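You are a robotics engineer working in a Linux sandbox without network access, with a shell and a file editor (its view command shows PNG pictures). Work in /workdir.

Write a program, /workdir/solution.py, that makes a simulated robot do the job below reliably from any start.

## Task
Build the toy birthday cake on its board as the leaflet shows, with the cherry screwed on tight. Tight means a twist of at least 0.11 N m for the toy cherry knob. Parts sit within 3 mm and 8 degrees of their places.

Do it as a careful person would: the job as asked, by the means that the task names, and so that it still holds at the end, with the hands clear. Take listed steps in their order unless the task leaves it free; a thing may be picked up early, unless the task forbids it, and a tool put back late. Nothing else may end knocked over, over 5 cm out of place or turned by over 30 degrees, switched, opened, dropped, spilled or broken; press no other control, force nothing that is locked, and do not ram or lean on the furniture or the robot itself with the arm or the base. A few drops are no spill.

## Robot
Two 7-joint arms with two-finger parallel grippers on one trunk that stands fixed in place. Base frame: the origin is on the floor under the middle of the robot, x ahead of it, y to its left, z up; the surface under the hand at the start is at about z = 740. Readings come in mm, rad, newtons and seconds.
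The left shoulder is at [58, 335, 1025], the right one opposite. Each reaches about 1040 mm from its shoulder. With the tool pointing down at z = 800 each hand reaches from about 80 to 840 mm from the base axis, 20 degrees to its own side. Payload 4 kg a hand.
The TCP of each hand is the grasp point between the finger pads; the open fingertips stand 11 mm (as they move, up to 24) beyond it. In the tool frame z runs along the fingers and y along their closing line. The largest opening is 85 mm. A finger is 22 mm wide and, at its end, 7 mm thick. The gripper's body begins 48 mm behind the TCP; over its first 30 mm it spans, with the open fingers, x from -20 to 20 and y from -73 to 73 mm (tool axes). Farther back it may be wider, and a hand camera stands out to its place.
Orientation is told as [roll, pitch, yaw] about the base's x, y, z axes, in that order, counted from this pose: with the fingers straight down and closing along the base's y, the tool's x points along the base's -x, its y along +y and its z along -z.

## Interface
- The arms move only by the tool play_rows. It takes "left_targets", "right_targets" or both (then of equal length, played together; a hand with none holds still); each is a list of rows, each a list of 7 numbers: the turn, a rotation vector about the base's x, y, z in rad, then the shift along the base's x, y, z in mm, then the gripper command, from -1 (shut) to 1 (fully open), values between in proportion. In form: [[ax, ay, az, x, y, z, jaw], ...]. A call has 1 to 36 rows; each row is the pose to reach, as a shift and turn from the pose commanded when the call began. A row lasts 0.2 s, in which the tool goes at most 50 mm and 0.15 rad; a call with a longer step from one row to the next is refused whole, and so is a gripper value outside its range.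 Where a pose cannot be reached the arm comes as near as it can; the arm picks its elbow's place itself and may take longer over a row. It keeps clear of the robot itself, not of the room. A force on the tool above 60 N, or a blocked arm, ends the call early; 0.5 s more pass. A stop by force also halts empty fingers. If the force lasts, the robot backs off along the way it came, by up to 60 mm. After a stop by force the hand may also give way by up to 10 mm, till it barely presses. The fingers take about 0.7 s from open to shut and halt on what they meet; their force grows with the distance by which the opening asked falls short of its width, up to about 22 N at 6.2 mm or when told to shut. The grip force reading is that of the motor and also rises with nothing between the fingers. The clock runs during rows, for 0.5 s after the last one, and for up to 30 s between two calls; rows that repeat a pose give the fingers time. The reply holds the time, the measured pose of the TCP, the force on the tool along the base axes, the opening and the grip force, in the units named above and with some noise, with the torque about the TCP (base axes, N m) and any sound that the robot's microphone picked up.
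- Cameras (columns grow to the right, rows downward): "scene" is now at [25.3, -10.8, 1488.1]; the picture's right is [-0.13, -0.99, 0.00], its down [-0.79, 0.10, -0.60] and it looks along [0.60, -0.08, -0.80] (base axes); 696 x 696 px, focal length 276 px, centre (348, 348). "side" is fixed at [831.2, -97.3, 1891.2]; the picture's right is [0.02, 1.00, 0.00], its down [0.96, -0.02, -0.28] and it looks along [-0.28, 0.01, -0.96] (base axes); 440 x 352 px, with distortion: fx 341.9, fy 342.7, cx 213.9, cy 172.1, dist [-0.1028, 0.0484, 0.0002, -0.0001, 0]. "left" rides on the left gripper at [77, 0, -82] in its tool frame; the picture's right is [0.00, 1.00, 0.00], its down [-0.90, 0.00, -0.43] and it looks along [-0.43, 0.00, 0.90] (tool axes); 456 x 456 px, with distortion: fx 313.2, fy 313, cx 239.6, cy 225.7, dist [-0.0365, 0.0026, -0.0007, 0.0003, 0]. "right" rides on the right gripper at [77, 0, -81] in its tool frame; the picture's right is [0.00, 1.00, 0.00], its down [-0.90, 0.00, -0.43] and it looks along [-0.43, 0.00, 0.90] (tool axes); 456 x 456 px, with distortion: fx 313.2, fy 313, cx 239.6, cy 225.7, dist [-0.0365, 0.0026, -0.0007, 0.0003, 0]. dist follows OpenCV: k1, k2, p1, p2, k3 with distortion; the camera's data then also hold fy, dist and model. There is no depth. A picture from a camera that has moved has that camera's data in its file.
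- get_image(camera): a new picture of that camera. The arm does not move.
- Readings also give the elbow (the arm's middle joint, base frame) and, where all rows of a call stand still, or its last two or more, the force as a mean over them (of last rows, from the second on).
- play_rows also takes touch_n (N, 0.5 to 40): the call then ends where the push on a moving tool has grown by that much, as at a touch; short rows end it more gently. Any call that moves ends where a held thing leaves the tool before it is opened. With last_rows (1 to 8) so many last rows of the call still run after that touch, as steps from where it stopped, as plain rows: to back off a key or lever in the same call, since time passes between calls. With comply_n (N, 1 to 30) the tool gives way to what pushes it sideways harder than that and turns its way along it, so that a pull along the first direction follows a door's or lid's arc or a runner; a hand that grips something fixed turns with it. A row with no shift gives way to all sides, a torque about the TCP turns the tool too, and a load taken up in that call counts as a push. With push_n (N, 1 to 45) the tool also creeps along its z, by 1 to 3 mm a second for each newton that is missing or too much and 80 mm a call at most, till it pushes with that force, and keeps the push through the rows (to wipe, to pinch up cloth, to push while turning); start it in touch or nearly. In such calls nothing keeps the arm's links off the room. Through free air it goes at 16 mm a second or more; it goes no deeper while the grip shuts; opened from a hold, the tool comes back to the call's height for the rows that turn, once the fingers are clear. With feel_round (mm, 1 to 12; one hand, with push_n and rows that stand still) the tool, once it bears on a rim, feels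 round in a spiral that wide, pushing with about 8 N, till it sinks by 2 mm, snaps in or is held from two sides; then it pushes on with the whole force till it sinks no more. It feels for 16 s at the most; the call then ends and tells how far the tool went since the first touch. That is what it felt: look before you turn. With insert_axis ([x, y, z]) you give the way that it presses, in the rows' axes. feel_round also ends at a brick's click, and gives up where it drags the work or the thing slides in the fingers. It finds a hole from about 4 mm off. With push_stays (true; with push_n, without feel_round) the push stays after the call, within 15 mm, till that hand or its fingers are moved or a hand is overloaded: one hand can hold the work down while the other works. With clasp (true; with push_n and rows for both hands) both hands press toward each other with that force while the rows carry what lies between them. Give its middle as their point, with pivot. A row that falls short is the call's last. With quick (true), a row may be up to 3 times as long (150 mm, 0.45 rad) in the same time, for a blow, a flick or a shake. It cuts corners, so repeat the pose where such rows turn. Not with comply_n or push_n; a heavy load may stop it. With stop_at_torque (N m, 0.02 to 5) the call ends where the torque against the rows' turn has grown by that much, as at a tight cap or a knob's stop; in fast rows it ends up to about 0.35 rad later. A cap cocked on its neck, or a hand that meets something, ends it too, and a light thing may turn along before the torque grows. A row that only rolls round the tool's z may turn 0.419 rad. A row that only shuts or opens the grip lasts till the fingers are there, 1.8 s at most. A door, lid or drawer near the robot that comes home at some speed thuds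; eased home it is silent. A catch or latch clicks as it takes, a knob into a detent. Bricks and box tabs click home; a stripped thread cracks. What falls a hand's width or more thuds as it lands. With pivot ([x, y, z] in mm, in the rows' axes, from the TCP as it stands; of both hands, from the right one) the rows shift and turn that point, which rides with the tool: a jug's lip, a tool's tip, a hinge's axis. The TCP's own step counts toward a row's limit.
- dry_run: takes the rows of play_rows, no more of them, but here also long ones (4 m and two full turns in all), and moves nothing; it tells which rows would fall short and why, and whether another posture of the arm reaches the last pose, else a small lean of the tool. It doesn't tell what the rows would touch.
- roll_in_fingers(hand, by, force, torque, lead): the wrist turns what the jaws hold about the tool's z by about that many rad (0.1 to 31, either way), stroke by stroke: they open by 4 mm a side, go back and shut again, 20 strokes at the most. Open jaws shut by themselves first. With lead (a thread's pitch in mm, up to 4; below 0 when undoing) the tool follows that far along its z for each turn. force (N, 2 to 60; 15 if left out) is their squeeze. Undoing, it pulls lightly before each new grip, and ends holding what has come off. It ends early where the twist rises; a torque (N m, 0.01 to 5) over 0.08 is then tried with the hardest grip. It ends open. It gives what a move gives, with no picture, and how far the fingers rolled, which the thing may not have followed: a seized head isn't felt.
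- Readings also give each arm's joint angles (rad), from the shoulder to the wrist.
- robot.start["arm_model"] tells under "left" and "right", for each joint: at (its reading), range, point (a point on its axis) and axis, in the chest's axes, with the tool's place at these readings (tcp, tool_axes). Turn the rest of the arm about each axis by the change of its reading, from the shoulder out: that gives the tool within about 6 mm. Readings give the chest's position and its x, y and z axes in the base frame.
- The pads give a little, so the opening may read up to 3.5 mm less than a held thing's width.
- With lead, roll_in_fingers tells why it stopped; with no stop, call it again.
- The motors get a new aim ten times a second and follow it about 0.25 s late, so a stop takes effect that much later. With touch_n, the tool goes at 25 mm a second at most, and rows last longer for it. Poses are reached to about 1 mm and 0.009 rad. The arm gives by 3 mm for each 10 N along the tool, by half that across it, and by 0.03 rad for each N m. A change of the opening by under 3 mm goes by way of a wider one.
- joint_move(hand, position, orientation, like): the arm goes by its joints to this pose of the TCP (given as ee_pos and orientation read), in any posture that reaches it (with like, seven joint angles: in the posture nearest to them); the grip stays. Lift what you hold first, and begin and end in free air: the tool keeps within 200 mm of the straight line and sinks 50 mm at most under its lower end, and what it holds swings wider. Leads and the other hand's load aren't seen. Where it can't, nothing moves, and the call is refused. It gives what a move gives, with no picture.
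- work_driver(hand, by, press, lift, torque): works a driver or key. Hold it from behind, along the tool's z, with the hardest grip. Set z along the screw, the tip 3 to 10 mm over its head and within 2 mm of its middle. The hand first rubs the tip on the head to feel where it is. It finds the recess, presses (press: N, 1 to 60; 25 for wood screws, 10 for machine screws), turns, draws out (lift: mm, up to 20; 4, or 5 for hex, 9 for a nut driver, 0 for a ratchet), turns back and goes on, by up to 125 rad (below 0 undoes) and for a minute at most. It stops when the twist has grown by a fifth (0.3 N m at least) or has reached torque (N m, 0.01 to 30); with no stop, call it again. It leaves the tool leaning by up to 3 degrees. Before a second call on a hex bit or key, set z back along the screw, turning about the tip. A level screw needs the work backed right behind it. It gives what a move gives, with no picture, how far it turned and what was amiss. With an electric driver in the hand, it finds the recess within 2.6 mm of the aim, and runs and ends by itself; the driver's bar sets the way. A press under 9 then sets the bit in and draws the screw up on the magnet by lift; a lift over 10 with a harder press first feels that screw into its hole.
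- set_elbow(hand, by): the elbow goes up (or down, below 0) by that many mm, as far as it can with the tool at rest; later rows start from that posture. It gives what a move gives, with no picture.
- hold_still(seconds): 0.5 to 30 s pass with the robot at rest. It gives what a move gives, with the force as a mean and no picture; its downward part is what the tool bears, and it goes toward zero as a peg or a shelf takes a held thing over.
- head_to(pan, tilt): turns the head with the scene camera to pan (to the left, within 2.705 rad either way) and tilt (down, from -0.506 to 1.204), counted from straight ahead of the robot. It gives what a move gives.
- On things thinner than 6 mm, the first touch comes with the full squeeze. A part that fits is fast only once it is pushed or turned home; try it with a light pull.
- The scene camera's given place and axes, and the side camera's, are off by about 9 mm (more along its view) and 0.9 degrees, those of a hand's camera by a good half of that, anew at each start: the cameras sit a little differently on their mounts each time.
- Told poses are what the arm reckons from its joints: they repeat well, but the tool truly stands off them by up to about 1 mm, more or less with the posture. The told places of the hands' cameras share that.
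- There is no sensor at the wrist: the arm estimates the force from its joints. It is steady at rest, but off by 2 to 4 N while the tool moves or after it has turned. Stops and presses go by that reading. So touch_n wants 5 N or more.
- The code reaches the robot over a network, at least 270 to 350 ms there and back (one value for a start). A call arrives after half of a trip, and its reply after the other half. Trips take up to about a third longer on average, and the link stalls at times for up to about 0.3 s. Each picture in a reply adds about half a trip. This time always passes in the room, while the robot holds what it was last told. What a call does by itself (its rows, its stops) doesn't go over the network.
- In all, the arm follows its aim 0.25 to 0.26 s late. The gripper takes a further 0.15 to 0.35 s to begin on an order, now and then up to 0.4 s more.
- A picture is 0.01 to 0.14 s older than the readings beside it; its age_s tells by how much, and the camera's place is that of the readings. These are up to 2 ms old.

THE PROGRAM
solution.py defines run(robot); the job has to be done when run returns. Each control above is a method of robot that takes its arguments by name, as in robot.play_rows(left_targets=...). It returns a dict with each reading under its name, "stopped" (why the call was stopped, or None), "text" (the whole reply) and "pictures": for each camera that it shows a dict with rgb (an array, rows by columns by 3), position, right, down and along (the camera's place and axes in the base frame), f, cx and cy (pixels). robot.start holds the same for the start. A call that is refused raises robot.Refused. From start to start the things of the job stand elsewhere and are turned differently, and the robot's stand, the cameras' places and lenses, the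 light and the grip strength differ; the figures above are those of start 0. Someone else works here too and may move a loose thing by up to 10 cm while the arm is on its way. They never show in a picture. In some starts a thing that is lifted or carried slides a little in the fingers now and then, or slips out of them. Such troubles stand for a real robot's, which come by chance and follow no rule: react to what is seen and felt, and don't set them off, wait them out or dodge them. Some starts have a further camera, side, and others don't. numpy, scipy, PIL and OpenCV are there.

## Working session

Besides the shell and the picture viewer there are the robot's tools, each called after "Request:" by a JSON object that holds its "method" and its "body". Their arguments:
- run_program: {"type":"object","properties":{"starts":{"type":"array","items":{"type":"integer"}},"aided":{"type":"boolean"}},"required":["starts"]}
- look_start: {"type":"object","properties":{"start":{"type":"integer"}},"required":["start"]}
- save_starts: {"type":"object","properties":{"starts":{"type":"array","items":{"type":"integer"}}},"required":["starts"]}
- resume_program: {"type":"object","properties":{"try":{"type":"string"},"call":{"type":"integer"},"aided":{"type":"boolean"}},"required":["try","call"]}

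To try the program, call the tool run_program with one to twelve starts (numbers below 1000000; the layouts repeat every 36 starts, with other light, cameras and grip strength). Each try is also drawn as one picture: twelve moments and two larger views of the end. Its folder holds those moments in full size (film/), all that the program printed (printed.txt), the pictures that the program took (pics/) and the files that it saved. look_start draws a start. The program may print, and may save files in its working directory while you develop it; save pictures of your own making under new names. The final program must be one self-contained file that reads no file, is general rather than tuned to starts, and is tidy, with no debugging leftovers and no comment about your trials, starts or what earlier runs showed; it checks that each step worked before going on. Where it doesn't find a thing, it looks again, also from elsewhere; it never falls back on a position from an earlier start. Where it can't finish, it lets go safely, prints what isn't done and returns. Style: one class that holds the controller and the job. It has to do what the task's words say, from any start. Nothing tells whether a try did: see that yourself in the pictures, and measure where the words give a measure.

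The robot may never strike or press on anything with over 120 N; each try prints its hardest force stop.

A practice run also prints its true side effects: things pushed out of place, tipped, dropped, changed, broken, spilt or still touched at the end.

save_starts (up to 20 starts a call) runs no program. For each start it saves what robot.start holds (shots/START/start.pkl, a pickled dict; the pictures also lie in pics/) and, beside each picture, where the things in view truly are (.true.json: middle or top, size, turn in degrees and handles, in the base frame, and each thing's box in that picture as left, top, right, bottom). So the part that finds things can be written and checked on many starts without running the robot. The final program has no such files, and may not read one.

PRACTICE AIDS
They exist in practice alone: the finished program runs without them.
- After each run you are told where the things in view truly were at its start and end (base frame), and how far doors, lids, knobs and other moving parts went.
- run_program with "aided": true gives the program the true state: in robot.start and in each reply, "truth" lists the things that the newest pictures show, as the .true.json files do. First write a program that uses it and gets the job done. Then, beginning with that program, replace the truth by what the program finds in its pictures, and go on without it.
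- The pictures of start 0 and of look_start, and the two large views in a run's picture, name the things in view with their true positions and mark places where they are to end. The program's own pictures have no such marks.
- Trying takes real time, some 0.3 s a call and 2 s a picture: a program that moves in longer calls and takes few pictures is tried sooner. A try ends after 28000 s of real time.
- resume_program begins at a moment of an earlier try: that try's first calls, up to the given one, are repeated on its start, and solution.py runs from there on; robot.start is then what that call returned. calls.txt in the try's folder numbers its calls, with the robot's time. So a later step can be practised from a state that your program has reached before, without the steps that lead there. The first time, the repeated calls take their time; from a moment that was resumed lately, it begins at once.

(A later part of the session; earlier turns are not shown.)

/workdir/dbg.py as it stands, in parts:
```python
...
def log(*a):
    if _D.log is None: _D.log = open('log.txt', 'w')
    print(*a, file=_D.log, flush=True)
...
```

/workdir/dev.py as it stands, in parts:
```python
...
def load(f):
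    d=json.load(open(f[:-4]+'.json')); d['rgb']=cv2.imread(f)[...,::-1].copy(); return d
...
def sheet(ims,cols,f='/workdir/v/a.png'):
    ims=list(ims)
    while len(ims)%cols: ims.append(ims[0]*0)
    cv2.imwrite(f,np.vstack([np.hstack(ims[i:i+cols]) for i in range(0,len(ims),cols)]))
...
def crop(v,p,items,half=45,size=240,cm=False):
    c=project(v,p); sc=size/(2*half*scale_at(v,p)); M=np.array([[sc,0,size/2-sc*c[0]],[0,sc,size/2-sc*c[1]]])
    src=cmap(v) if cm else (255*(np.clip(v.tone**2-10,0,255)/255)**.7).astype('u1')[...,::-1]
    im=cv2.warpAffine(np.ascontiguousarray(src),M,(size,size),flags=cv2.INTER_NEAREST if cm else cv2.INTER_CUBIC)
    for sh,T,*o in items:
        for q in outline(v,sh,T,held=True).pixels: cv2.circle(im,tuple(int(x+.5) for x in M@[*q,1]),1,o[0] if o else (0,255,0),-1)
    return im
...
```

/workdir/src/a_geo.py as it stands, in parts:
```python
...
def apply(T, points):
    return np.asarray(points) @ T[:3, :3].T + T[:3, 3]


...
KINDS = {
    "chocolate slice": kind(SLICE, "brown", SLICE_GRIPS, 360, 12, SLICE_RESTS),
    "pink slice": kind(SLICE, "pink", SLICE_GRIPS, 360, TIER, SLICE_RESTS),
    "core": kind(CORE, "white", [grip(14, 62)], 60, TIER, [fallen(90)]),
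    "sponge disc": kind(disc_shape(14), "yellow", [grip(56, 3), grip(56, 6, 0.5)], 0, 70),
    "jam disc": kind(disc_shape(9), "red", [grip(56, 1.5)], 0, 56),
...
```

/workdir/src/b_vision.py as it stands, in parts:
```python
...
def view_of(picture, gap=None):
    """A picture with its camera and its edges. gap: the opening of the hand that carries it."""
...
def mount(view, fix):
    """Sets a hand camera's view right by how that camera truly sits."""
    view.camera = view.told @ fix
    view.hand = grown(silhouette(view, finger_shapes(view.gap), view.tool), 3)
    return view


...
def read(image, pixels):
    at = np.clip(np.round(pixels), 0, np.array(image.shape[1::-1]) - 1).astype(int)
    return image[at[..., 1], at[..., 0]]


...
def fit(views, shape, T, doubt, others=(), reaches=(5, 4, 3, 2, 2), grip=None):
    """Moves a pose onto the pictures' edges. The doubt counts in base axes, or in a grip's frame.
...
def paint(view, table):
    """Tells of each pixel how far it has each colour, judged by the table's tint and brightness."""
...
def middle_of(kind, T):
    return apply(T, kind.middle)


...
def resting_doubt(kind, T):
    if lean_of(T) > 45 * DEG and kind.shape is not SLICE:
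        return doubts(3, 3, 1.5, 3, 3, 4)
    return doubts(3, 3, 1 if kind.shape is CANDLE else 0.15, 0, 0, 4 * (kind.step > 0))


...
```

```bash
cd /workdir && grep -n -A45 '===== sponge disc 456' runs/010_start0/log.txt | cut -c1-170
```

```text
293:===== sponge disc 456.5
294-      state 9 wall 448 cpu 34
295-  plan 1.1 (direct 1.1) ('right', 0) -22 [ 612.4 -382.6  739.7] pick 0.4 
296-      . 461.8 r 14 [ 611.5 -385.9  889.6] e [0.2 0.  0.5] F [-1.7  1.4  1.2] Tz -0.1 gap 85.2
297-      . 464.0 r 7 [ 611.5 -385.9  814. ] e [-0.6  0.  -0.6] F [-0.3 -1.7  0. ] Tz -0.02 gap 85.2
298-      pic p40 right 85.2
299-  confirm p40 sup 0.94 bel 0.93 seen 1.00 [0.1 0.4 0. ]
300-      . 466.4 r 2 [ 611.6 -385.5  814.1] e [-0.6 -0.4 -0.6] F [ 0.1 -1.8 -0.4] Tz 0.02 gap 70.4
301-      . 469.3 r 10 [ 611.6 -385.5  764.1] e [ 0.3 -0.1 -0.5] F [-0.6  1.6  0.1] Tz -0.02 gap 70.4 8
302-      . 471.2 r 2 [ 611.7 -385.6  763.9] e [ 0.1 -0.  -0. ] F [-0.4  1.9  0.4] Tz -0.05 gap 55.5
303-      . 473.4 r 7 [ 611.6 -385.5  814.1] e [0.2 0.1 0.4] F [-0.6  1.2 -0.6] Tz -0.03 gap 55.5
304-  setting 0.7
305-      . 478.3 r 19 [621.8 -53.3 939.6] e [ 0.3  0.5 -0.3] F [-1.6  1.5 -0.4] Tz -0.08 gap 55.5
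306-      . 479.8 r 3 [621.8 -53.3 917.7] e [-0.5  0.2 -0.2] F [-2.   0.8  2.5] Tz -0.11 gap 55.5
307-      pic p41 right 55.5
308-  hold 0.72 [ 0.3 -0.1 -0.1] -0.0 0.82 [-0.8 -0.   1.5] -2.9 SLIPPED
309-  board p41 sup 0.80 seen 0.54 [-0.2  0.2  0.2]
310-  host sup 0.87 seen 0.15 [ 0.3  0.  -0. ]
311-  setting -0.5
312-      . 482.1 r 3 [621.5 -54.1 919.3] e [ 0.2 -0.5  1. ] F [-1.6  2.1  1.8] Tz -0.06 gap 55.5
313-      pic p42 right 55.5
314-  hold 0.80 [ 0.   0.1 -0. ] 0.0 0.83 [ 0.2  0.1 -0.2] 0.6 
315-  board p42 sup 0.79 seen 0.54 [-0.2 -0.1 -0. ]
316-  host sup 0.78 seen 0.06 [ 0.3  0.1 -0. ]
317-  setting -0.5
318-      . 484.4 r 3 [620.6 -54.4 919.3] e [ 0.7 -0.3 -0.5] F [-2.   0.7  0.2] Tz -0.11 gap 55.5
319-      pic p43 right 55.5
320-  hold 0.82 [ 0.   0.1 -0. ] 0.0 0.86 [ 1.3  0.  -1.5] 6.1 
321-  board p43 sup 0.80 seen 0.54 [ 0.3  0.  -0.1]
322-  host sup 0.71 seen 0.09 [ 0.2  0.3 -0. ]
323-  setting -0.5
324-      . 486.8 r 3 [620.3 -54.3 919.1] e [ 0.2 -0.3  0.2] F [0.1 1.  0.8] Tz -0.06 gap 55.5
325-      pic p44 right 55.5
326-  hold 0.82 [-0.   0.1 -0. ] 0.0 0.83 [ 0.3  0.1 -0.3] 1.1 
327-  board p44 sup 0.80 seen 0.54 [ 0.  -0.3 -0.1]
328-  host sup 0.88 seen 0.07 [ 0.2  0.4 -0. ]
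329-      . 490.9 r 9 [460.   65.4 939.6] e [-0.4 -0.3 -0.5] F [0.  0.5 2.6] Tz -0.03 gap 55.5
330-      . 493.6 r 9 [460.   65.4 795.1] e [-0.4  0.5 -0. ] F [-0.6  3.3  0.6] Tz 0.05 gap 55.5
331-      pic p45 right 55.5
332-  hold 0.81 [-0.3  0.2  0. ] 0.0 0.86 [ 0.2 -0.2 -1.2] 2.6 
333-      . 495.4 r 1 [459.8  65.6 785.3] e [-0.2  0.4  0.3] F [-0.3  3.   0.7] Tz 0.05 gap 55.5
334-      . 497.5 r 6 [459.8  65.6 765.3] e [-0.   0.1 -0.2] F [ 0.6 -1.2 -1.7] Tz 0.04 gap 55.5 6
335-      . 499.2 r 2 [459.8  65.7 765.2] e [ 0.1  0.  -0. ] F [ 0.3 -1.2 -1.4] Tz -0.01 gap 64.8
336-      . 500.8 r 4 [460.4  65.6 815.2] e [ 0.2 -0.1  0.6] F [-1.9 -0.1 -0.7] Tz -0.18 gap 64.8
337-  plan 1.1 (direct 1.1) ('right', 0) -22 [460.   70.1 739.5] pick 0.4 
338-      . 504.7 r 9 [461.6  67.  889.6] e [ 0.1 -0.4  0.1] F [-2.3 -1.1 -2.3] Tz -0.25 gap 64.8
```

```bash
cd /workdir && grep -v '^      [ps]' runs/010_start5/log.txt | grep -v '^      \.[^>]*$' | grep -v -E '^  (setting|swing|astray True|host|confirm|board|hold|seated)' | cut -c1-200 | tail -n +22
```

```text
===== chocolate slice 136.3
  plan 0.4 (direct 0.4) ('right', 0) 0 [417.7  -5.9 740.2] pick 0.0 
  left 0.4 
===== chocolate slice 194.4
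  plan 0.4 (direct 0.4) ('left', 0) 0 [605.8 257.1 740.2] pick 0.0 
  left 1.3 
===== chocolate slice 240.4
  plan 2.6 (direct 2.6) ('left', 1) -15 [613.4 117.1 740.1] pick 1.4 
      . 287.5 l 5 [ 617.4 -101.4  815.2] e [0.2 0.2 8.5] F [-1.   1.3 -0.1] Tz -0.09 gap 50.1 7 >> stopped in row 5 (left hand)..e tool got
  left 9.3 SNAG
  left 2.0 
===== pink slice 301.8
  plan 0.6 (direct 0.6) ('left', 0) 0 [ 417.  -117.3  740.3] pick 0.0 
  left 0.3 
===== pink slice 332.8
  plan 1.1 (direct 1.1) ('right', 0) 0 [ 493.6 -229.2  740.2] pick 0.0 
  left 1.1 
===== pink slice 374.1
  plan 0.9 (direct 0.9) ('right', 0) 0 [392.8 109.5 740.3] pick 0.0 
      . 401.8 r 11 [664.6 -74.9 806.3] e [-0.1 -0.   8.6] F [-0.8 -0.2 -0.6] Tz 0.25 gap 50.1 7 >> stopped in row 11 (right han..the tool got
  left 0.9 
===== core 409.3
  plan 0.0 (direct 0.0) ('right', 0) 0 [ 458.4 -332.4  740.4] pick 0.0 
  left 0.9 
===== sponge disc 442.0
  plan 1.1 (direct 1.1) ('right', 0) 22 [ 758.  -238.   740.6] pick 0.4 
  left 0.7 
===== jam disc 481.2
  plan 0.0 (direct 0.0) ('right', 0) 0 [ 647.6 -246.3  740.4] pick 0.0 
  left 1.1 
===== cream disc 518.9
  plan 1.6 (direct 1.6) ('right', 0) -30 [ 899.8 -412.7  740.5] pick 0.7 
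  left 2.1 
===== sponge disc 559.4
  plan 0.0 (direct 0.0) ('right', 0) 0 [ 712.4 -365.   740.4] pick 0.0 
  left 0.8 
===== icing disc 593.4
  plan 0.1 (direct 0.1) ('right', 0) -7 [ 758.6 -539.3  740.4] pick 0.1 
  left 1.1 
===== cherry 629.3
  plan 0.0 (direct 0.0) ('right', 0) 0 [ 507.7 -417.6  740.4] pick 0.0 
  left 0.8 
  cherry p58 sup 0.96 [-0.8 -0.2  6.3]
  cherry p59 sup 0.97 [0.2 0.1 6.2]
  cherry p60 sup 0.96 [0.2 0.  5.5]
  cherry p61 sup 0.98 [0.2 0.  4.7]
  cherry p62 sup 0.97 [0.3 0.1 4. ]
  cherry p63 sup 0.97 [0.3 0.2 3.4]
  cherry p64 sup 0.97 [ 0.2 -0.1  2.5]
  cherry p65 sup 0.97 [0.4 0.1 1.7]
      . 812.8 r 15 [620.5 -48.6 891.9] e [-0.2  0.1  1.7] F [2.  0.  1.1] Tz 0.08 gap 29.1 0.2 >> stopped in row 7 (right hand..
  borne -0.01
  cherry p66 sup 0.97 [0.4 0.2 1.3]
      . 828.9 r 30 [620.5 -48.6 891.7] e [ 0.3 -0.1  1.5] F [ 1.  -1.2  0.7] Tz 0.07 gap 29.1 0.2 >> stopped in row 5 (right hand..
  borne 0.05
  cherry p67 sup 0.97 [0.4 0.1 1.2]
  borne 0.22
===== berry 861.1
  plan 15.7 (direct inf) ('left', 0) -105 [628.1 193.8 756.1] pick 0.0 ('RELAY', array([391.8, -45. , 756.1]))
  plan 9.2 (direct 9.2) ('left', 0) 45 [392.2 -45.2 756. ] pick 2.6 
      . 949.8 l 5 [670.6  -4.1 833.7] e [ 0.4  0.1 11.2] F [0.1 0.2 1.8] Tz 0.04 gap 21.6 7 >> stopped in row 5 (left hand)..e tool got
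  left 12.2 SNAG
      . 957.9 l 5 [670.9  -4.  833.5] e [-0.3 -0.  11.1] F [ 0.5 -0.4  0.7] Tz 0.05 gap 21.6 7 >> stopped in row 5 (left hand)..e tool got
      . 959.5 l 3 [670.9  -4.  833.5] e [-0.4 -0.5 11. ] F [-0.4  0.6  1. ] Tz -0.07 gap 21.6 12 >> stopped in row 3 (left hand)..e tool got
  left 12.0 SNAG
      . 969.3 l 5 [674.1  -6.  832. ] e [ 0.   0.2 12. ] F [-0.1  1.1  1.7] Tz -0.02 gap 21.6 7 >> stopped in row 5 (left hand)..e tool got
      . 970.9 l 3 [674.1  -6.  832. ] e [ 0.3 -0.2 11.6] F [-0.4  0.8  2. ] Tz 0.01 gap 21.6 12 >> stopped in row 3 (left hand)..e tool got
  left 12.6 SNAG
      . 978.5 l 5 [673.1  -4.4 831.8] e [-0.5 -0.2 12.2] F [ 0.4 -0.1  0.9] Tz -0.04 gap 21.6 7 >> stopped in row 5 (left hand)..e tool got
      . 980.3 l 4 [673.1  -4.4 831.8] e [ 0.1 -0.4 11.9] F [-0.9 -0.5  0.7] Tz 0.02 gap 21.6 12 >> stopped in row 4 (left hand)..e tool got
  left 12.9 SNAG
      . 987.8 l 5 [672.   -4.7 831.7] e [-0.1 -0.5 12. ] F [-0.2  0.  -0.1] Tz 0.03 gap 21.6 7 >> stopped in row 5 (left hand)..e tool got
      . 989.6 l 4 [672.   -4.7 831.7] e [ 0.2 -0.6 11.8] F [ 0.7 -0.9 -0.1] Tz -0.12 gap 21.6 12 >> stopped in row 4 (left hand)..e tool got
  left 12.8 SNAG
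      . 999.4 l 5 [667.3  -5.2 831.5] e [ 0.3 -0.6 12.3] F [-1.1  0.   0.8] Tz 0.28 gap 21.6 7 >> stopped in row 5 (left hand)..e tool got
      . 1001.2 l 4 [667.3  -5.2 831.5] e [-0.4 -0.6 12. ] F [-0.1  1.   0.6] Tz -0.02 gap 21.6 12 >> stopped in row 4 (left hand)..e tool got
  left 13.0 SNAG
      . 1008.9 l 5 [669.   -5.6 831.4] e [ 0.6 -0.1 11.9] F [-1.1  1.7  0.2] Tz 0.19 gap 21.6 7 >> stopped in row 5 (left hand)..e tool got
      . 1010.7 l 3 [669.   -5.6 831.4] e [ 0.6  0.1 11.7] F [ 1.1 -0.5  0.3] Tz -0.16 gap 21.6 12 >> stopped in row 3 (left hand)..e tool got
  left 12.7 SNAG
  plan 0.7 (direct 0.7) ('left', 0) 0 [620.1 150.7 739.9] pick 0.0 
  left 0.1 
  plan 0.5 (direct 0.5) ('right', 0) 0 [667.8 -22.4 796.8] pick 0.2 
  left 1.9 
===== berry 1095.5
  plan 0.4 (direct 0.4) ('left', 0) -15 [774.9 104.5 740.4] pick 0.2 
      . 1126.0 l 13 [419.6 -66.7 811.5] e [201.3 122.7 -19.6] F [ 0.2 -1.3 -1.2] Tz 0.24 gap 21.6 >> stops so far: 1, the hardest.. >> stopped in row 3 (left hand)..sured one
      . 1132.0 l 16 [419.5 -66.4 801.5] e [1.  0.9 0.1] F [-0.6 -1.3 -1.1] Tz 0.2 gap 21.6 >> stops so far: 1, the hardest..
      . 1134.1 l 6 [419.5 -66.4 781.5] e [-0.2 -0.3 -0.3] F [-0.2  0.   0. ] Tz 0.0 gap 21.6 6 >> stops so far: 1, the hardest..
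      . 1135.7 l 2 [419.4 -66.5 781.4] e [ 0.  -0.1  0. ] F [0.4 0.5 0.4] Tz 0.0 gap 30.5 >> stops so far: 1, the hardest..
      . 1137.3 l 4 [419.5 -66.5 831.4] e [-0.2  0.   0.1] F [ 0.6  0.  -0.3] Tz -0.25 gap 30.8 >> stops so far: 1, the hardest..
      . 1142.9 l 23 [ 330.  450. 1050.] e [ 0.1 -0.3  0.4] F [1.1 1.  0.1] Tz -0.18 gap 30.5 >> stops so far: 1, the hardest..
      . 1144.2 l 2 [ 330.  450. 1050.] e [ 0.  -0.6  0.1] F [ 0.5  0.8 -0.4] Tz -0.13 gap 30.5 >> stops so far: 1, the hardest..
```

```bash
cd /workdir && awk '/===== berry 861/,0' runs/010_start5/log.txt | grep -v '^      [ps]' | cut -c1-165 | awk 'NR<62 || NR>118'
```

```text
===== berry 861.1
  plan 15.7 (direct inf) ('left', 0) -105 [628.1 193.8 756.1] pick 0.0 ('RELAY', array([391.8, -45. , 756.1]))
      . 868.6 r 19 [ 330. -450. 1050.] e [ 0.1 -0.1 -0.6] F [-1.7  1.4 -1.4] Tz 0.09 gap 85.1
      . 869.8 r 2 [ 330. -450. 1050.] e [ 0.3  0.3 -0.6] F [-1.8  1.  -1.3] Tz 0.07 gap 85.1
      . 874.3 l 17 [647.6 212.5 890.4] e [-0.2 -0.3 -0.6] F [-0.2 -0.8 -1.7] Tz -0.2 gap 84.8
      . 876.5 l 7 [647.6 212.5 816.7] e [ 0.   0.2 -0.2] F [-0.6 -2.  -0.6] Tz -0.03 gap 84.8
  confirm p69 sup 0.80 bel 0.76 seen 1.00 [-0.2 -0.2 -0.7]
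      . 879.0 l 2 [647.7 212.2 816.6] e [1.  0.1 0.7] F [ 0.4 -1.1 -0.4] Tz -0.17 gap 36.1
      . 882.1 l 11 [647.5 212.5 766.6] e [-0.6  0.1 -0.5] F [-0.2  0.7 -1.7] Tz 0.13 gap 36.1 8
      . 883.9 l 2 [647.3 212.5 766.4] e [-0.2  0.1  0.1] F [ 0.   1.2 -1.3] Tz 0.03 gap 21.6
      . 886.1 l 7 [647.5 212.5 816.6] e [0.1 0.3 0.4] F [-1.   0.9 -0.7] Tz -0.1 gap 21.6
      . 892.0 l 25 [392.3 -56.4 880.4] e [0.  0.1 0.5] F [ 2.1 -0.2 -2.8] Tz 0.07 gap 21.6
      . 893.1 l 1 [380.1 -69.2 880.4] e [-0.4 -0.2 -0.3] F [ 2.  -0.8 -1.9] Tz 0.17 gap 21.6
  astray True [-0.38, 0.09, -0.63, -0.02, 0.48, 0.05, -0.39]
      . 895.1 l 6 [ 380.   -69.2 1020.4] e [ 0.1 -0.3  0.4] F [ 2.1 -1.2 -2. ] Tz 0.1 gap 21.6
  swing left [ 380.1  -69.2 1020.4] [-0. -0.  0.] None
      . 901.6 l 13 [380.1 -69.2 797.8] e [-0.1 -0.2 -0.3] F [ 2.  -0.2 -0.7] Tz 0.28 gap 21.6
  hold 0.61 [0.4 0.1 0.1] 0.0 0.92 [-2.3  0.   7. ] 11.2 SLIPPED
      . 903.5 l 2 [378.  -73.6 789.1] e [ 0.3  0.8 -0.2] F [ 2.2 -2.3 -2.9] Tz 0.34 gap 21.6
      . 905.4 l 5 [378.  -73.6 769.1] e [ 0.5 -0.2  0. ] F [0.1 1.3 0.1] Tz -0.03 gap 21.6 6
      . 907.0 l 2 [378.2 -73.7 769.1] e [ 0.4 -0.2  0.4] F [0.3 1.1 0.2] Tz -0.14 gap 31.1
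      . 908.6 l 4 [377.9 -73.5 819.1] e [-0.1 -0.2  0.4] F [-0.1  0.7 -0.3] Tz -0.35 gap 31.1
  plan 9.2 (direct 9.2) ('left', 0) 45 [392.2 -45.2 756. ] pick 2.6 
      . 915.1 l 26 [375.3 -80.2 890.4] e [ 0.4 -0.2  0.4] F [-1.2  2.8  2.4] Tz -0.53 gap 31.1
      . 916.8 l 4 [374.8 -81.4 890.4] e [-0.5 -0.4  0.1] F [-0.6  2.9  2.6] Tz -0.45 gap 31.1
  astray True [0.33, 0.17, 1.14, 0.02, -0.84, -0.1, 0.5]
      . 918.8 l 6 [ 374.6  -81.5 1020.4] e [-0.5 -0.4  0.2] F [-1.5  2.8  2.7] Tz -0.55 gap 31.1
  swing left [ 374.8  -81.4 1020.4] [ 0.6 -0.3  0.2] None
      . 925.5 l 14 [374.8 -81.4 813. ] e [-0.6  0.3 -0.3] F [-1.1  4.3  2.8] Tz -0.44 gap 85.1
  confirm p71 sup 0.77 bel 0.76 seen 1.00 [0.4 0.  0.1]
      . 928.4 l 2 [374.8 -81.2 813. ] e [-1.  -0.3 -0.2] F [-1.   4.1  1.4] Tz -0.52 gap 36.1
      . 931.2 l 10 [375.1 -81.4 763. ] e [-0.5 -0.  -0.1] F [0.5 0.  2.9] Tz 0.23 gap 36.1 8
      . 933.0 l 2 [375.  -81.4 763. ] e [-0.5 -0.   0.2] F [-0.2 -1.   2.4] Tz 0.14 gap 21.6
      . 935.2 l 7 [375.1 -81.4 813. ] e [-0.1  0.4  0. ] F [-0.2 -0.4 -0.1] Tz -0.19 gap 21.6
  setting 4.3
      . 941.6 l 26 [670.6  -8.7 980.4] e [0.4 0.4 0.3] F [-0.2 -3.7 -2.3] Tz -0.26 gap 21.6
      . 943.8 l 7 [670.6  -8.7 862.1] e [ 0.3 -0.1 -0.2] F [-1.6 -4.2 -1.5] Tz -0.08 gap 21.6
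  hold 0.60 [-0.1 -0.1 -0. ] 0.0 0.80 [-7.3 -0.3  6.6] -7.6 SLIPPED
  board p72 sup 0.49 seen 0.41 [ 0.7 -0.2  0.2]
  host sup 0.85 seen 0.73 [-0.6 -0.2 -0. ]
  setting 0.3
      . 946.1 l 3 [670.5  -4.4 864.7] e [ 0.1  0.4 -0.1] F [-0.9 -3.2 -1.3] Tz -0.05 gap 21.6
  hold 0.79 [-0.1 -0.  -0. ] 0.0 0.83 [ 0.7 -0.  -1.4] -0.6 
  board p73 sup 0.59 seen 0.49 [ 0.1 -0.3  0.1]
  host sup 0.77 seen 0.59 [-0.6  0.4 -0. ]
      . 948.0 l 1 [670.6  -4.1 851.7] e [0.2 0.  0.5] F [ 0.7 -3.3 -0.8] Tz -0.1 gap 21.6
      . 949.8 l 5 [670.6  -4.1 833.7] e [ 0.4  0.1 11.2] F [0.1 0.2 1.8] Tz 0.04 gap 21.6 7 >> stopped in row 5 (left hand)..e tool got
      . 951.3 l 3 [670.6  -4.1 833.7] e [ 0.7 -0.6 11.2] F [-4.   1.7 10.9] Tz 0.0 gap 21.6 12
  left 12.2 SNAG
      . 952.6 l 2 [670.6  -4.1 845.5] e [-0.3  0.3  0.1] F [-1.4 -0.1 -2.2] Tz -0.01 gap 21.6
  setting 0.2
      . 954.1 l 3 [670.6  -4.1 864.7] e [ 0.6 -0.1  0.1] F [-0.4  0.  -0.7] Tz -0.09 gap 21.6
  hold 0.77 [-0.2 -0.2 -0.1] 0.0 0.84 [ 1.3 -0.3 -1.8] 2.3 
  board p74 sup 0.58 seen 0.50 [ 0.2 -0.2 -0. ]
  host sup 0.80 seen 0.58 [-0.7  0.7 -0. ]
      . 956.0 l 1 [670.9  -4.  851.5] e [-0.4 -0.2  0.1] F [-0.5 -0.5 -1.6] Tz -0.1 gap 21.6
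      . 957.9 l 5 [670.9  -4.  833.5] e [-0.3 -0.  11.1] F [ 0.5 -0.4  0.7] Tz 0.05 gap 21.6 7 >> stopped in row 5 (left hand)..e tool got
      . 959.5 l 3 [670.9  -4.  833.5] e [-0.4 -0.5 11. ] F [-0.4  0.6  1. ] Tz -0.07 gap 21.6 12 >> stopped in row 3 (left hand)..e tool got
  left 12.0 SNAG
      . 962.1 l 2 [670.5  -4.5 856.5] e [0.2 0.1 0.5] F [-1.2  2.1  1. ] Tz -0.05 gap 21.6
  setting 0.2
  left 12.7 SNAG
      . 1013.2 l 2 [669.6  -5.5 854.4] e [-0.3  0.8  0.4] F [ 2.3 -0.7  0.3] Tz -0.42 gap 21.6
      . 1017.5 l 12 [620.2 169.  940.4] e [-0.5 -0.5  0.1] F [ 1.3 -2.   1. ] Tz -0.13 gap 21.6
      . 1019.9 l 8 [620.2 169.  808.8] e [ 0.2  0.2 -0.6] F [ 2.5 -1.5  0.6] Tz -0.25 gap 21.6
  hold 0.73 [-0.2 -0.2 -0. ] 0.0 0.84 [ 2.9 -0.3 -3.4] 4.1 SLIPPED
      . 1021.6 l 1 [620.3 167.2 796.9] e [-0.2  0.3  0.2] F [ 1.  -1.6 -0.2] Tz -0.11 gap 21.6
      . 1023.7 l 6 [620.3 167.2 776.9] e [ 0.3  0.6 -0.4] F [ 0.8 -0.1 -0.6] Tz 0.08 gap 21.6 6
      . 1025.3 l 2 [620.4 167.4 776.8] e [0.2 0.4 0. ] F [ 0.5  0.2 -0.4] Tz 0.07 gap 30.8
      . 1026.9 l 4 [618.7 167.5 826.7] e [-0.1  0.3 -0.2] F [ 1.7 -1.   0.8] Tz -0.34 gap 30.5
  plan 0.7 (direct 0.7) ('left', 0) 0 [620.1 150.7 739.9] pick 0.0 
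      . 1031.6 l 14 [620.4 150.5 890.4] e [0.6 0.2 0.3] F [1.  1.3 0.8] Tz -0.15 gap 30.8
      . 1033.8 l 7 [620.4 150.5 830.2] e [-0.5 -0.2 -0.2] F [1.  3.4 1.7] Tz -0.06 gap 85.1
  confirm p83 sup 0.83 bel 0.82 seen 1.00 [ 1.  3. -0.]
      . 1036.3 l 2 [621.3 153.5 830.2] e [-0.4 -0.  -0.2] F [0.8 2.5 1.9] Tz -0.14 gap 36.1
      . 1039.1 l 10 [621.2 153.7 780.2] e [0.5 0.2 0.1] F [ 0.2 -1.1  0.1] Tz 0.21 gap 36.1 8
      . 1040.8 l 2 [621.4 153.7 780.3] e [ 0.3  0.2 -0.2] F [-0.4  0.2  0.4] Tz 0.16 gap 22.4
      . 1042.8 l 6 [621.2 153.7 830.2] e [-0.1  0.2 -0.3] F [-0.1 -1.1 -0.1] Tz -0.15 gap 22.4
  setting 0.6
      . 1046.4 l 13 [652.1 -14.4 960.4] e [-0.   0.1  0.1] F [-0.6 -0.4  0.1] Tz 0.07 gap 22.4
      . 1048.4 l 6 [666.4 -22.7 864.2] e [-0.  -0.6 -0.1] F [-0.4 -1.9 -0.5] Tz -0.06 gap 22.4
  hold 0.79 [ 0.1 -0.2  0. ] -0.0 0.79 [-4.  -0.2 -0.6] -7.1 
  board p84 sup 0.77 seen 0.58 [ 0.5  0.4 -0.2]
  host sup 0.59 seen 0.59 [-0.5 -0.2 -0. ]
      . 1050.3 l 1 [666.6 -23.  850.9] e [ 0.2 -0.8  1.1] F [ 0.4 -0.6  1.6] Tz -0.04 gap 22.4
      . 1052.1 l 5 [666.6 -23.  832.9] e [ 0.   0.6 -0.9] F [ 1.1 -1.8 -1.3] Tz 0.16 gap 22.4 7
  left 0.1 
      . 1053.3 l 2 [666.6 -23.  830.9] e [0.3 0.5 1. ] F [ 0.1 -1.   1.6] Tz 0.09 gap 22.4
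      . 1055.0 l 2 [666.6 -23.  830.9] e [ 0.   0.6 -0.6] F [ 0.4 -0.4 -2.1] Tz -0.09 gap 30.8
      . 1056.6 l 4 [666.5 -22.9 880.9] e [-0.3  0.5 -0.1] F [ 0.3 -1.1 -1.6] Tz -0.03 gap 30.8
      . 1058.5 l 2 [666.4 -22.7 880.9] e [ 0.   0.5 -1. ] F [ 0.9 -0.2 -1.2] Tz 0.01 gap 85.1
  seated p85 sup 0.72 bel 0.72 seen 1.00 [-0.4  0.1  0. ] lean 0.0 | sup 0.95 bel 0.95 seen 1.00 [1.6 0.8 5. ] lean 1.2 |
  plan 0.5 (direct 0.5) ('right', 0) 0 [667.8 -22.4 796.8] pick 0.2 
      . 1065.6 l 23 [ 330.  450. 1050.] e [-1.   0.5 -0.6] F [-0.3 -0.2 -1.7] Tz 0.05 gap 85.1
      . 1066.8 l 2 [ 330.  450. 1050.] e [ 0.7  0.4 -0.5] F [ 0.2  0.2 -2.2] Tz 0.06 gap 85.1
      . 1072.0 r 21 [668.6 -22.  890.4] e [ 0.4  0.5 -0.1] F [-2.5 -1.1  0.1] Tz -0.06 gap 85.1
      . 1073.7 r 4 [668.6 -22.  887.1] e [0.3 0.3 0.2] F [-2.6 -0.8  0.4] Tz 0.15 gap 85.1
  confirm p86 sup 0.97 bel 0.00 seen 1.00 [-0.3  0.7  0. ]
      . 1076.3 r 2 [668.3 -21.2 887.1] e [-0.4 -0.4  0.2] F [-2.6 -0.4  0.2] Tz 0.15 gap 36.4
      . 1079.4 r 11 [668.3 -21.2 837.1] e [-0.5 -0.5 -0.5] F [ 0.7 -0.2 -0.4] Tz 0.06 gap 36.4 8
      . 1081.0 r 2 [668.1 -21.4 836.9] e [-0.2 -0.2 -0.1] F [ 0.7  0.  -0.6] Tz 0.07 gap 22.4
      . 1083.2 r 7 [668.3 -21.2 887.1] e [0.2 0.6 0.4] F [ 1.1 -0.8 -1.4] Tz -0.36 gap 22.4
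  setting -0.5
      . 1084.9 r 4 [665.7 -23.4 863.8] e [-0.7 -0.4 -0.7] F [ 2.9 -0.2 -1.7] Tz -0.09 gap 22.4
  hold 0.52 [-0.3  0.2  0. ] -0.0 0.85 [-1.1 -0.1  3.5] -0.2 SLIPPED
  board p87 sup 0.79 seen 0.60 [-0.5  0.7 -0.1]
  host sup 0.81 seen 0.61 [-0.8 -0.5 -0. ]
      . 1086.8 r 1 [665.9 -22.5 854.3] e [ 0.  -0.2  0.3] F [ 0.3 -0.2 -2. ] Tz -0.08 gap 22.4
      . 1088.7 r 5 [665.9 -22.5 836.3] e [0.5 0.3 0.9] F [0.3 1.3 2.7] Tz 0.06 gap 22.4 7
  left 1.9 
      . 1090.0 r 2 [665.9 -22.5 834.3] e [0.5 0.4 2.8] F [-0.4  1.   5.6] Tz 0.06 gap 22.4
      . 1092.0 r 2 [665.9 -22.5 834.3] e [0.6 0.4 2.7] F [-0.1  1.3  0.8] Tz 0.08 gap 30.8
      . 1093.7 r 4 [665.8 -22.4 884.3] e [-0.1 -0.1  0.3] F [-0.7  0.9 -1. ] Tz -0.16 gap 30.8
      . 1095.5 r 2 [665.8 -22.4 884.4] e [0.2 0.4 0.1] F [-1.6  0.1 -0.6] Tz 0.04 gap 85.1
  seated p88 sup 0.85 bel 0.85 seen 1.00 [-0.3 -0.5  0. ] lean 0.0 | sup 0.93 bel 0.93 seen 1.00 [1.1 0.7 4.2] lean 1.0 |
===== berry 1095.5
  plan 0.4 (direct 0.4) ('left', 0) -15 [774.9 104.5 740.4] pick 0.2 
      . 1102.8 r 21 [ 330. -450. 1050.] e [ 1.   1.  -0.2] F [ 0.9 -1.2  0.2] Tz -0.14 gap 85.1
      . 1104.1 r 2 [ 330. -450. 1050.] e [-0.4  0.2 -0.3] F [ 1.3 -1.4  0.6] Tz 0.0 gap 85.1
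      . 1109.3 l 22 [771.9 106.2 890.4] e [ 0.7 -0.  -0.9] F [-0.1  1.1 -0.4] Tz 0.05 gap 85.1
      . 1111.3 l 6 [771.9 106.2 831.7] e [-0.4 -0.2  0.3] F [ 0.2 -1.4  0.6] Tz 0.06 gap 85.1
  confirm p89 sup 0.81 bel 0.81 seen 1.00 [ 0.3 -0.6  0. ]
      . 1114.2 l 2 [772.1 105.6 831.7] e [0.6 0.6 0.2] F [0.5 0.4 0.1] Tz -0.06 gap 36.1
      . 1117.2 l 11 [772.1 105.6 781.7] e [-0.1  0.1 -0.7] F [ 0.2 -1.  -0.7] Tz 0.17 gap 36.1 8
      . 1118.9 l 2 [772.1 105.7 781.4] e [ 0.1 -0.1  0.1] F [ 0.1 -1.6 -1.5] Tz 0.09 gap 21.6
      . 1121.1 l 7 [772.1 105.6 831.7] e [0.3 0.2 0.9] F [ 0.   0.1 -0.8] Tz -0.03 gap 21.6
  setting 0.2
      . 1124.6 l 8 [419.6 -66.7 880.4] e [212.6 126.5 -89.1] F [10.4  2.  19.8] Tz 0.38 gap 21.6
      . 1126.0 l 13 [419.6 -66.7 811.5] e [201.3 122.7 -19.6] F [ 0.2 -1.3 -1.2] Tz 0.24 gap 21.6 >> stops so far: 1, the hardest.. >> stopped in row 3 (left hand)..
  hold 0.88 [ 0.3 -0.1  0. ] 0.0 0.87 [ 0.4 -0.2  0.8] 1.4 
      . 1132.0 l 16 [419.5 -66.4 801.5] e [1.  0.9 0.1] F [-0.6 -1.3 -1.1] Tz 0.2 gap 21.6 >> stops so far: 1, the hardest..
      . 1134.1 l 6 [419.5 -66.4 781.5] e [-0.2 -0.3 -0.3] F [-0.2  0.   0. ] Tz 0.0 gap 21.6 6 >> stops so far: 1, the hardest..
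      . 1135.7 l 2 [419.4 -66.5 781.4] e [ 0.  -0.1  0. ] F [0.4 0.5 0.4] Tz 0.0 gap 30.5 >> stops so far: 1, the hardest..
      . 1137.3 l 4 [419.5 -66.5 831.4] e [-0.2  0.   0.1] F [ 0.6  0.  -0.3] Tz -0.25 gap 30.8 >> stops so far: 1, the hardest..
      . 1142.9 l 23 [ 330.  450. 1050.] e [ 0.1 -0.3  0.4] F [1.1 1.  0.1] Tz -0.18 gap 30.5 >> stops so far: 1, the hardest..
      . 1144.2 l 2 [ 330.  450. 1050.] e [ 0.  -0.6  0.1] F [ 0.5  0.8 -0.4] Tz -0.13 gap 30.5 >> stops so far: 1, the hardest..
```

View /workdir/runs/010_start5/film.png

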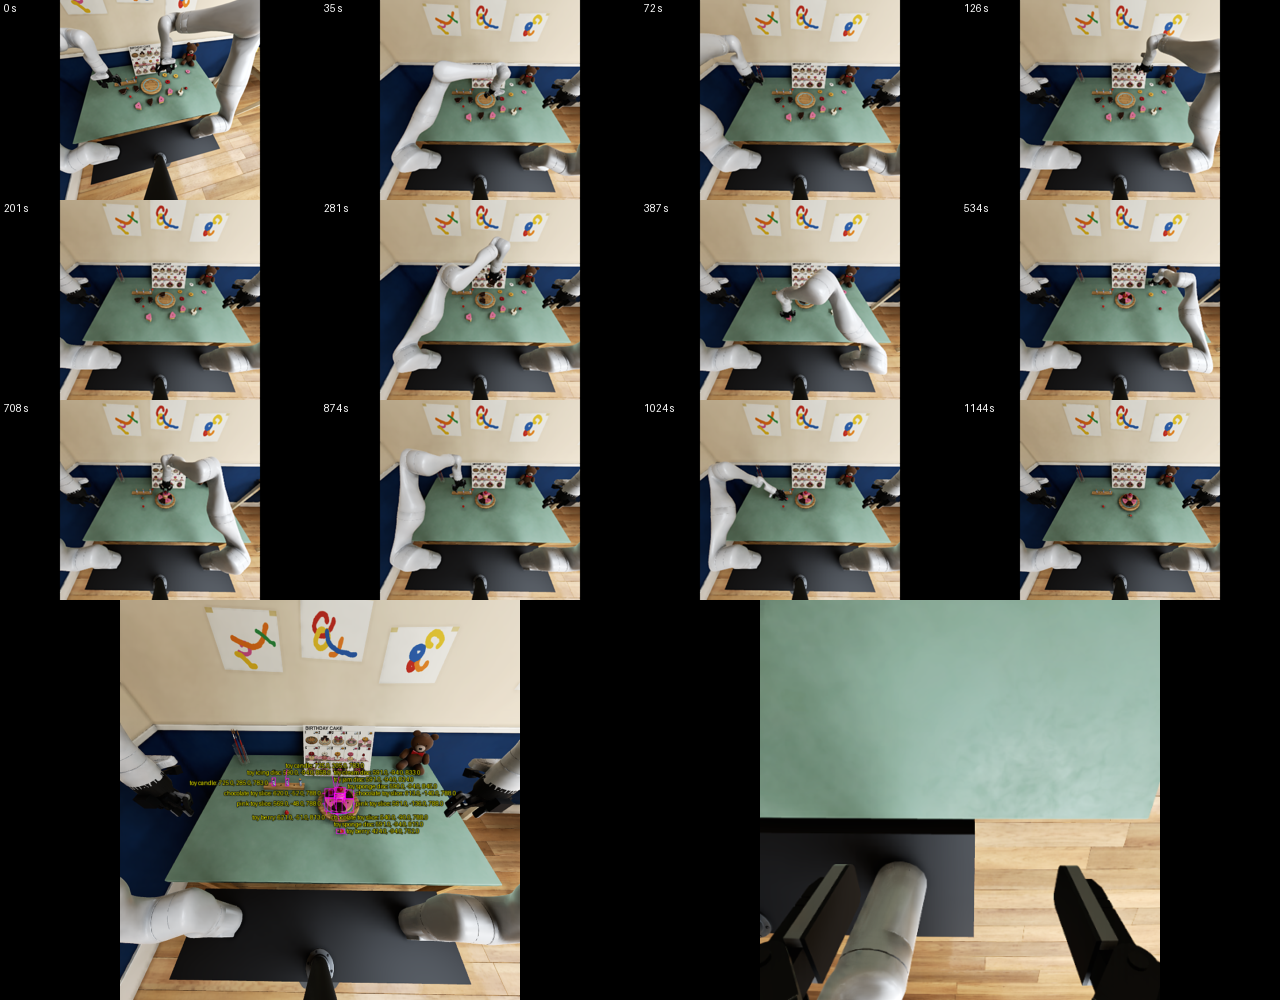

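```bash
cd /workdir && awk '/===== cherry/,/===== berry/' runs/010_start5/log.txt | grep -v '^      [ps]' | cut -c1-135 | awk 'NR>10 && (NR<34 || NR>60)'
```

```text
      . 650.2 r 19 [620.7 -47.8 940.4] e [-0.3  0.2 -1.1] F [-1.2  0.8 -0.1] Tz 0.18 gap 28.8
      . 651.4 r 2 [620.7 -47.8 920.5] e [-0.1 -0.1  0.2] F [-1.5 -0.5 -1.6] Tz 0.01 gap 28.8
  hold 0.83 [ 0.1 -0.1 -0.1] 0.1 0.90 [ 1.1 -0.  -1.4] -0.5 
  board p57 sup 0.70 seen 0.61 [-0.1 -0.4 -0. ]
  host sup 0.74 seen 0.15 [ 0.8  0.9 -0. ]
      . 653.4 r 1 [620.6 -48.3 907.3] e [ 0.3 -0.2  1. ] F [-2.1  0.1 -1.5] Tz 0.03 gap 28.8
      . 654.8 r 3 [620.6 -48.3 898.1] e [-0.4 -0.4 -0.2] F [ 0.5 -0.3  0.4] Tz 0.04 gap 28.8 7
  left 0.8 
      . 656.1 r 2 [620.6 -48.3 896.1] e [-0.4 -0.2  1.8] F [-0.1 -0.5  3.7] Tz -0.04 gap 28.8
      . 657.8 r 2 [620.6 -48.3 896.1] e [-0.1 -0.3 -0.3] F [ 0.3 -0.8  0.7] Tz -0.02 gap 39.2
      . 660.7 r 10 [620.5 -48.6 898.1] e [-0.  -0.2 -0.4] F [0.4 1.  1.9] Tz 0.19 gap 44.5
  cherry p58 sup 0.96 [-0.8 -0.2  6.3]
      . 663.1 r 2 [620.5 -48.6 898. ] e [-0.3 -0.2  0.4] F [0.  0.2 2.3] Tz 0.13 gap 30.0
      . 668.1 r 20 [620.5 -48.6 896.8] e [-0.8 -0.3  1.1] F [ 0.9 -2.7  3.3] Tz -0.16 gap 30.0 0.4
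      . 670.9 r 10 [620.5 -48.6 896.5] e [-0.5  0.3  1. ] F [-1.8  2.2  0.6] Tz 0.13 gap 30.0 0.4
      . 672.5 r 2 [620.5 -48.6 896.5] e [-0.7  0.3  0.1] F [-2.   1.8 -2.1] Tz 0.1 gap 44.0
      . 677.6 r 21 [620.5 -48.6 897.3] e [ 0.5 -0.3 -0. ] F [-0.7  1.3 -1.3] Tz 0.06 gap 44.0
      . 680.6 r 10 [620.5 -48.6 897.7] e [ 0.4 -0.2  0.3] F [-2.1  2.7 -1.2] Tz 0.17 gap 44.0
  cherry p59 sup 0.97 [0.2 0.1 6.2]
      . 683.2 r 2 [620.7 -48.6 897.8] e [ 0.1 -0.1  0.4] F [-2.1  2.8 -1.1] Tz 0.13 gap 29.1
      . 688.0 r 20 [620.5 -48.6 896.6] e [-0.6 -0.4  1. ] F [ 0.6 -0.3  2.9] Tz 0.01 gap 29.1 0.4
      . 690.9 r 10 [620.5 -48.6 896.3] e [-0.4 -0.2  1.1] F [1.  0.  2.8] Tz -0.05 gap 29.1 0.4
      . 692.5 r 2 [620.5 -48.6 896.3] e [-0.4 -0.   0.1] F [ 1.6 -0.4  0. ] Tz -0.06 gap 44.5
      . 773.5 r 2 [620.5 -48.6 893.6] e [-0.4 -0.   0.1] F [-1.7  0.1  0.2] Tz -0.07 gap 44.5
      . 778.5 r 21 [620.5 -48.6 894.4] e [ 0.6  0.5 -0.1] F [-2.3 -0.9  0.5] Tz 0.04 gap 44.5
      . 781.4 r 10 [620.5 -48.6 894.7] e [ 0.1 -0.1  0.4] F [-1.7  1.8  1.4] Tz 0.17 gap 44.5
  cherry p64 sup 0.97 [ 0.2 -0.1  2.5]
      . 783.8 r 2 [620.6 -48.6 894.9] e [-0.1  0.2  0.5] F [-1.8  1.5  1.5] Tz 0.17 gap 30.0
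      . 788.7 r 20 [620.5 -48.6 893. ] e [-0.2  0.3  1.9] F [ 1.7 -3.4  0.4] Tz -0.13 gap 30.0 0.4
      . 791.6 r 10 [620.5 -48.6 892.7] e [-0.3  0.2  1.9] F [-0.8 -0.8  3.9] Tz 0.11 gap 30.0 0.4
      . 793.2 r 2 [620.5 -48.6 892.7] e [-0.   0.4  0.4] F [-0.9 -0.4  1.7] Tz -0.09 gap 44.0
      . 798.2 r 21 [620.5 -48.6 893.5] e [0.3 0.3 0.3] F [-1.4 -0.2  2. ] Tz -0.09 gap 44.0
      . 801.0 r 10 [620.5 -48.6 893.9] e [-0.  -0.1  0.4] F [-3.5  1.9  2. ] Tz 0.2 gap 44.0
  cherry p65 sup 0.97 [0.4 0.1 1.7]
      . 803.3 r 2 [620.5 -48.6 894. ] e [0.2 0.2 0.3] F [-4.4  1.3  2.9] Tz 0.17 gap 29.1
      . 810.1 r 30 [620.5 -48.6 892.2] e [-0.1  0.2  1.5] F [ 2.2 -2.5  1.4] Tz -0.25 gap 29.1 0.2
      . 812.8 r 15 [620.5 -48.6 891.9] e [-0.2  0.1  1.7] F [2.  0.  1.1] Tz 0.08 gap 29.1 0.2 >> stopped in row 7 (right hand..
      . 815.9 r 2 [620.3 -48.5 893.6] e [0.1 0.  0. ] F [1.5 0.7 0. ] Tz 0.07 gap 44.5
  borne -0.01
      . 822.2 r 21 [620.5 -48.5 893.2] e [ 0.3 -0.4 -0.2] F [-1.5  1.4  1.4] Tz 0.21 gap 44.5
      . 823.8 r 4 [620.5 -48.6 893.1] e [ 0.1 -0.8 -0.6] F [-1.7  2.8 -1.8] Tz 0.13 gap 44.5
  cherry p66 sup 0.97 [0.4 0.2 1.3]
      . 826.3 r 2 [620.6 -48.9 892.9] e [ 0.1 -0.2  0.3] F [-1.8  2.5 -1.2] Tz 0.0 gap 29.1
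      . 828.9 r 30 [620.5 -48.6 891.7] e [ 0.3 -0.1  1.5] F [ 1.  -1.2  0.7] Tz 0.07 gap 29.1 0.2 >> stopped in row 5 (right hand..
      . 832.0 r 2 [620.8 -48.7 893.2] e [0. 0. 0.] F [ 0.9 -0.8  0.1] Tz 0.05 gap 44.5
  borne 0.05
      . 834.9 r 3 [620.5 -48.6 892.6] e [-0.  -0.4 -0.5] F [ 0.7 -1.7  1.4] Tz 0.17 gap 44.5
  cherry p67 sup 0.97 [0.4 0.1 1.2]
      . 837.2 r 2 [620.5 -48.7 892.4] e [0.1 0.1 0.5] F [ 1.1 -1.5  1.4] Tz 0.15 gap 30.0
      . 844.0 r 30 [620.5 -48.6 891.7] e [-0.1 -0.   0.7] F [ 1.4 -1.3  4.1] Tz -0.16 gap 30.0 0.2
      . 848.7 r 15 [620.5 -48.6 891.4] e [-0.3 -0.   0.8] F [-2.3 -2.4  0.8] Tz 0.23 gap 30.0 0.2
      . 851.6 r 2 [620.5 -48.6 891.4] e [-0.1  0.9 -0.4] F [-1.9 -1.8 -1.6] Tz -0.01 gap 44.0
  borne 0.22
      . 854.8 r 2 [620.5 -48.6 891.4] e [-0.2  1.  -0.3] F [-2.1 -1.8 -1.7] Tz 0.02 gap 30.0
      . 855.8 r 1 [620.5 -48.6 891.4] e [-0.2  0.9 -0.3] F [-1.5 -1.6 -1. ] Tz 0.07 gap 30.0
      . 857.5 r 2 [620.5 -48.6 891.4] e [-0.2  0.9 -0.2] F [-1.7 -1.1 -0.9] Tz 0.08 gap 44.0
      . 859.1 r 4 [620.5 -48.6 941.4] e [0.2 0.2 0.7] F [-3.   0.9 -1.9] Tz 0.01 gap 44.0
      . 861.1 r 2 [620.6 -48.5 941.7] e [ 0.2  0.  -0.3] F [-3.2  1.  -1.8] Tz 0.2 gap 85.1
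  seated p68 sup 0.88 bel 0.88 seen 1.00 [-0.   0.5 -0. ] lean 0.0 | sup 0.95 bel 0.95 seen 1.00 [ 0.2  1.4 -2. ] lean 1.4 |
===== berry 861.1
```

```bash
cd /workdir && cat >> dev.py <<'E'
import re
def runviews(run):
    """name -> loader"""
    d=f'/workdir/runs/{run}'; st=pickle.load(open(d+'/states.pkl','rb'))
    fs=[f for f in sorted(glob.glob(d+'/pics/*.png'),key=lambda f:int(f.split('/')[-1].split('_')[0])) if '/000_' not in f and 'scene' not in f]
    ps=re.findall(r'pic (p\d+) (\w+) ([\d.]+)',open(d+'/log.txt').read())
    def get(n):
        name,h,gap=ps[n-1]; assert h in fs[n-1],(fs[n-1],h)
        v=paint(mount(view_of(load(fs[n-1]),float(gap)),st[0]['fix'][h]),st[0]['tint'][h]); v.name=name; return v
    return get,st
E
ls runs/010_start5/pics | grep png | wc -l; grep -c ' pic ' runs/010_start5/log.txt
cat > t1.py <<'E'
from dev import *
get,st=runviews('010_start5')
K=KINDS['berry']; ims=[]
ly=st[0]['parts'][13][0]; print(ly)
seat=st[-1]['parts'][13][0]; up=st[-1]['parts'][14][0]
for n,T in ((69,ly),(89,up),(85,seat),(86,seat)):
    v=get(n); f=fit([v],K.shape,T,resting_doubt(K,T)); ims.append(crop(v,middle_of(K,f.pose),[(K.shape,f.pose)],30,400))
for n in (70,72,84,87):
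    v=get(n); ims.append(crop(v,apply(v.tool,(0,0,15)),[],35,400))
sheet(ims,4)
E
python3 t1.py
```

```text
95
90
[[ -0.14  -0.7    0.7  628.1 ]
 [ -0.13   0.71   0.69 193.78]
 [ -0.98   0.01  -0.19 756.05]
 [  0.     0.     0.     1.  ]]
```

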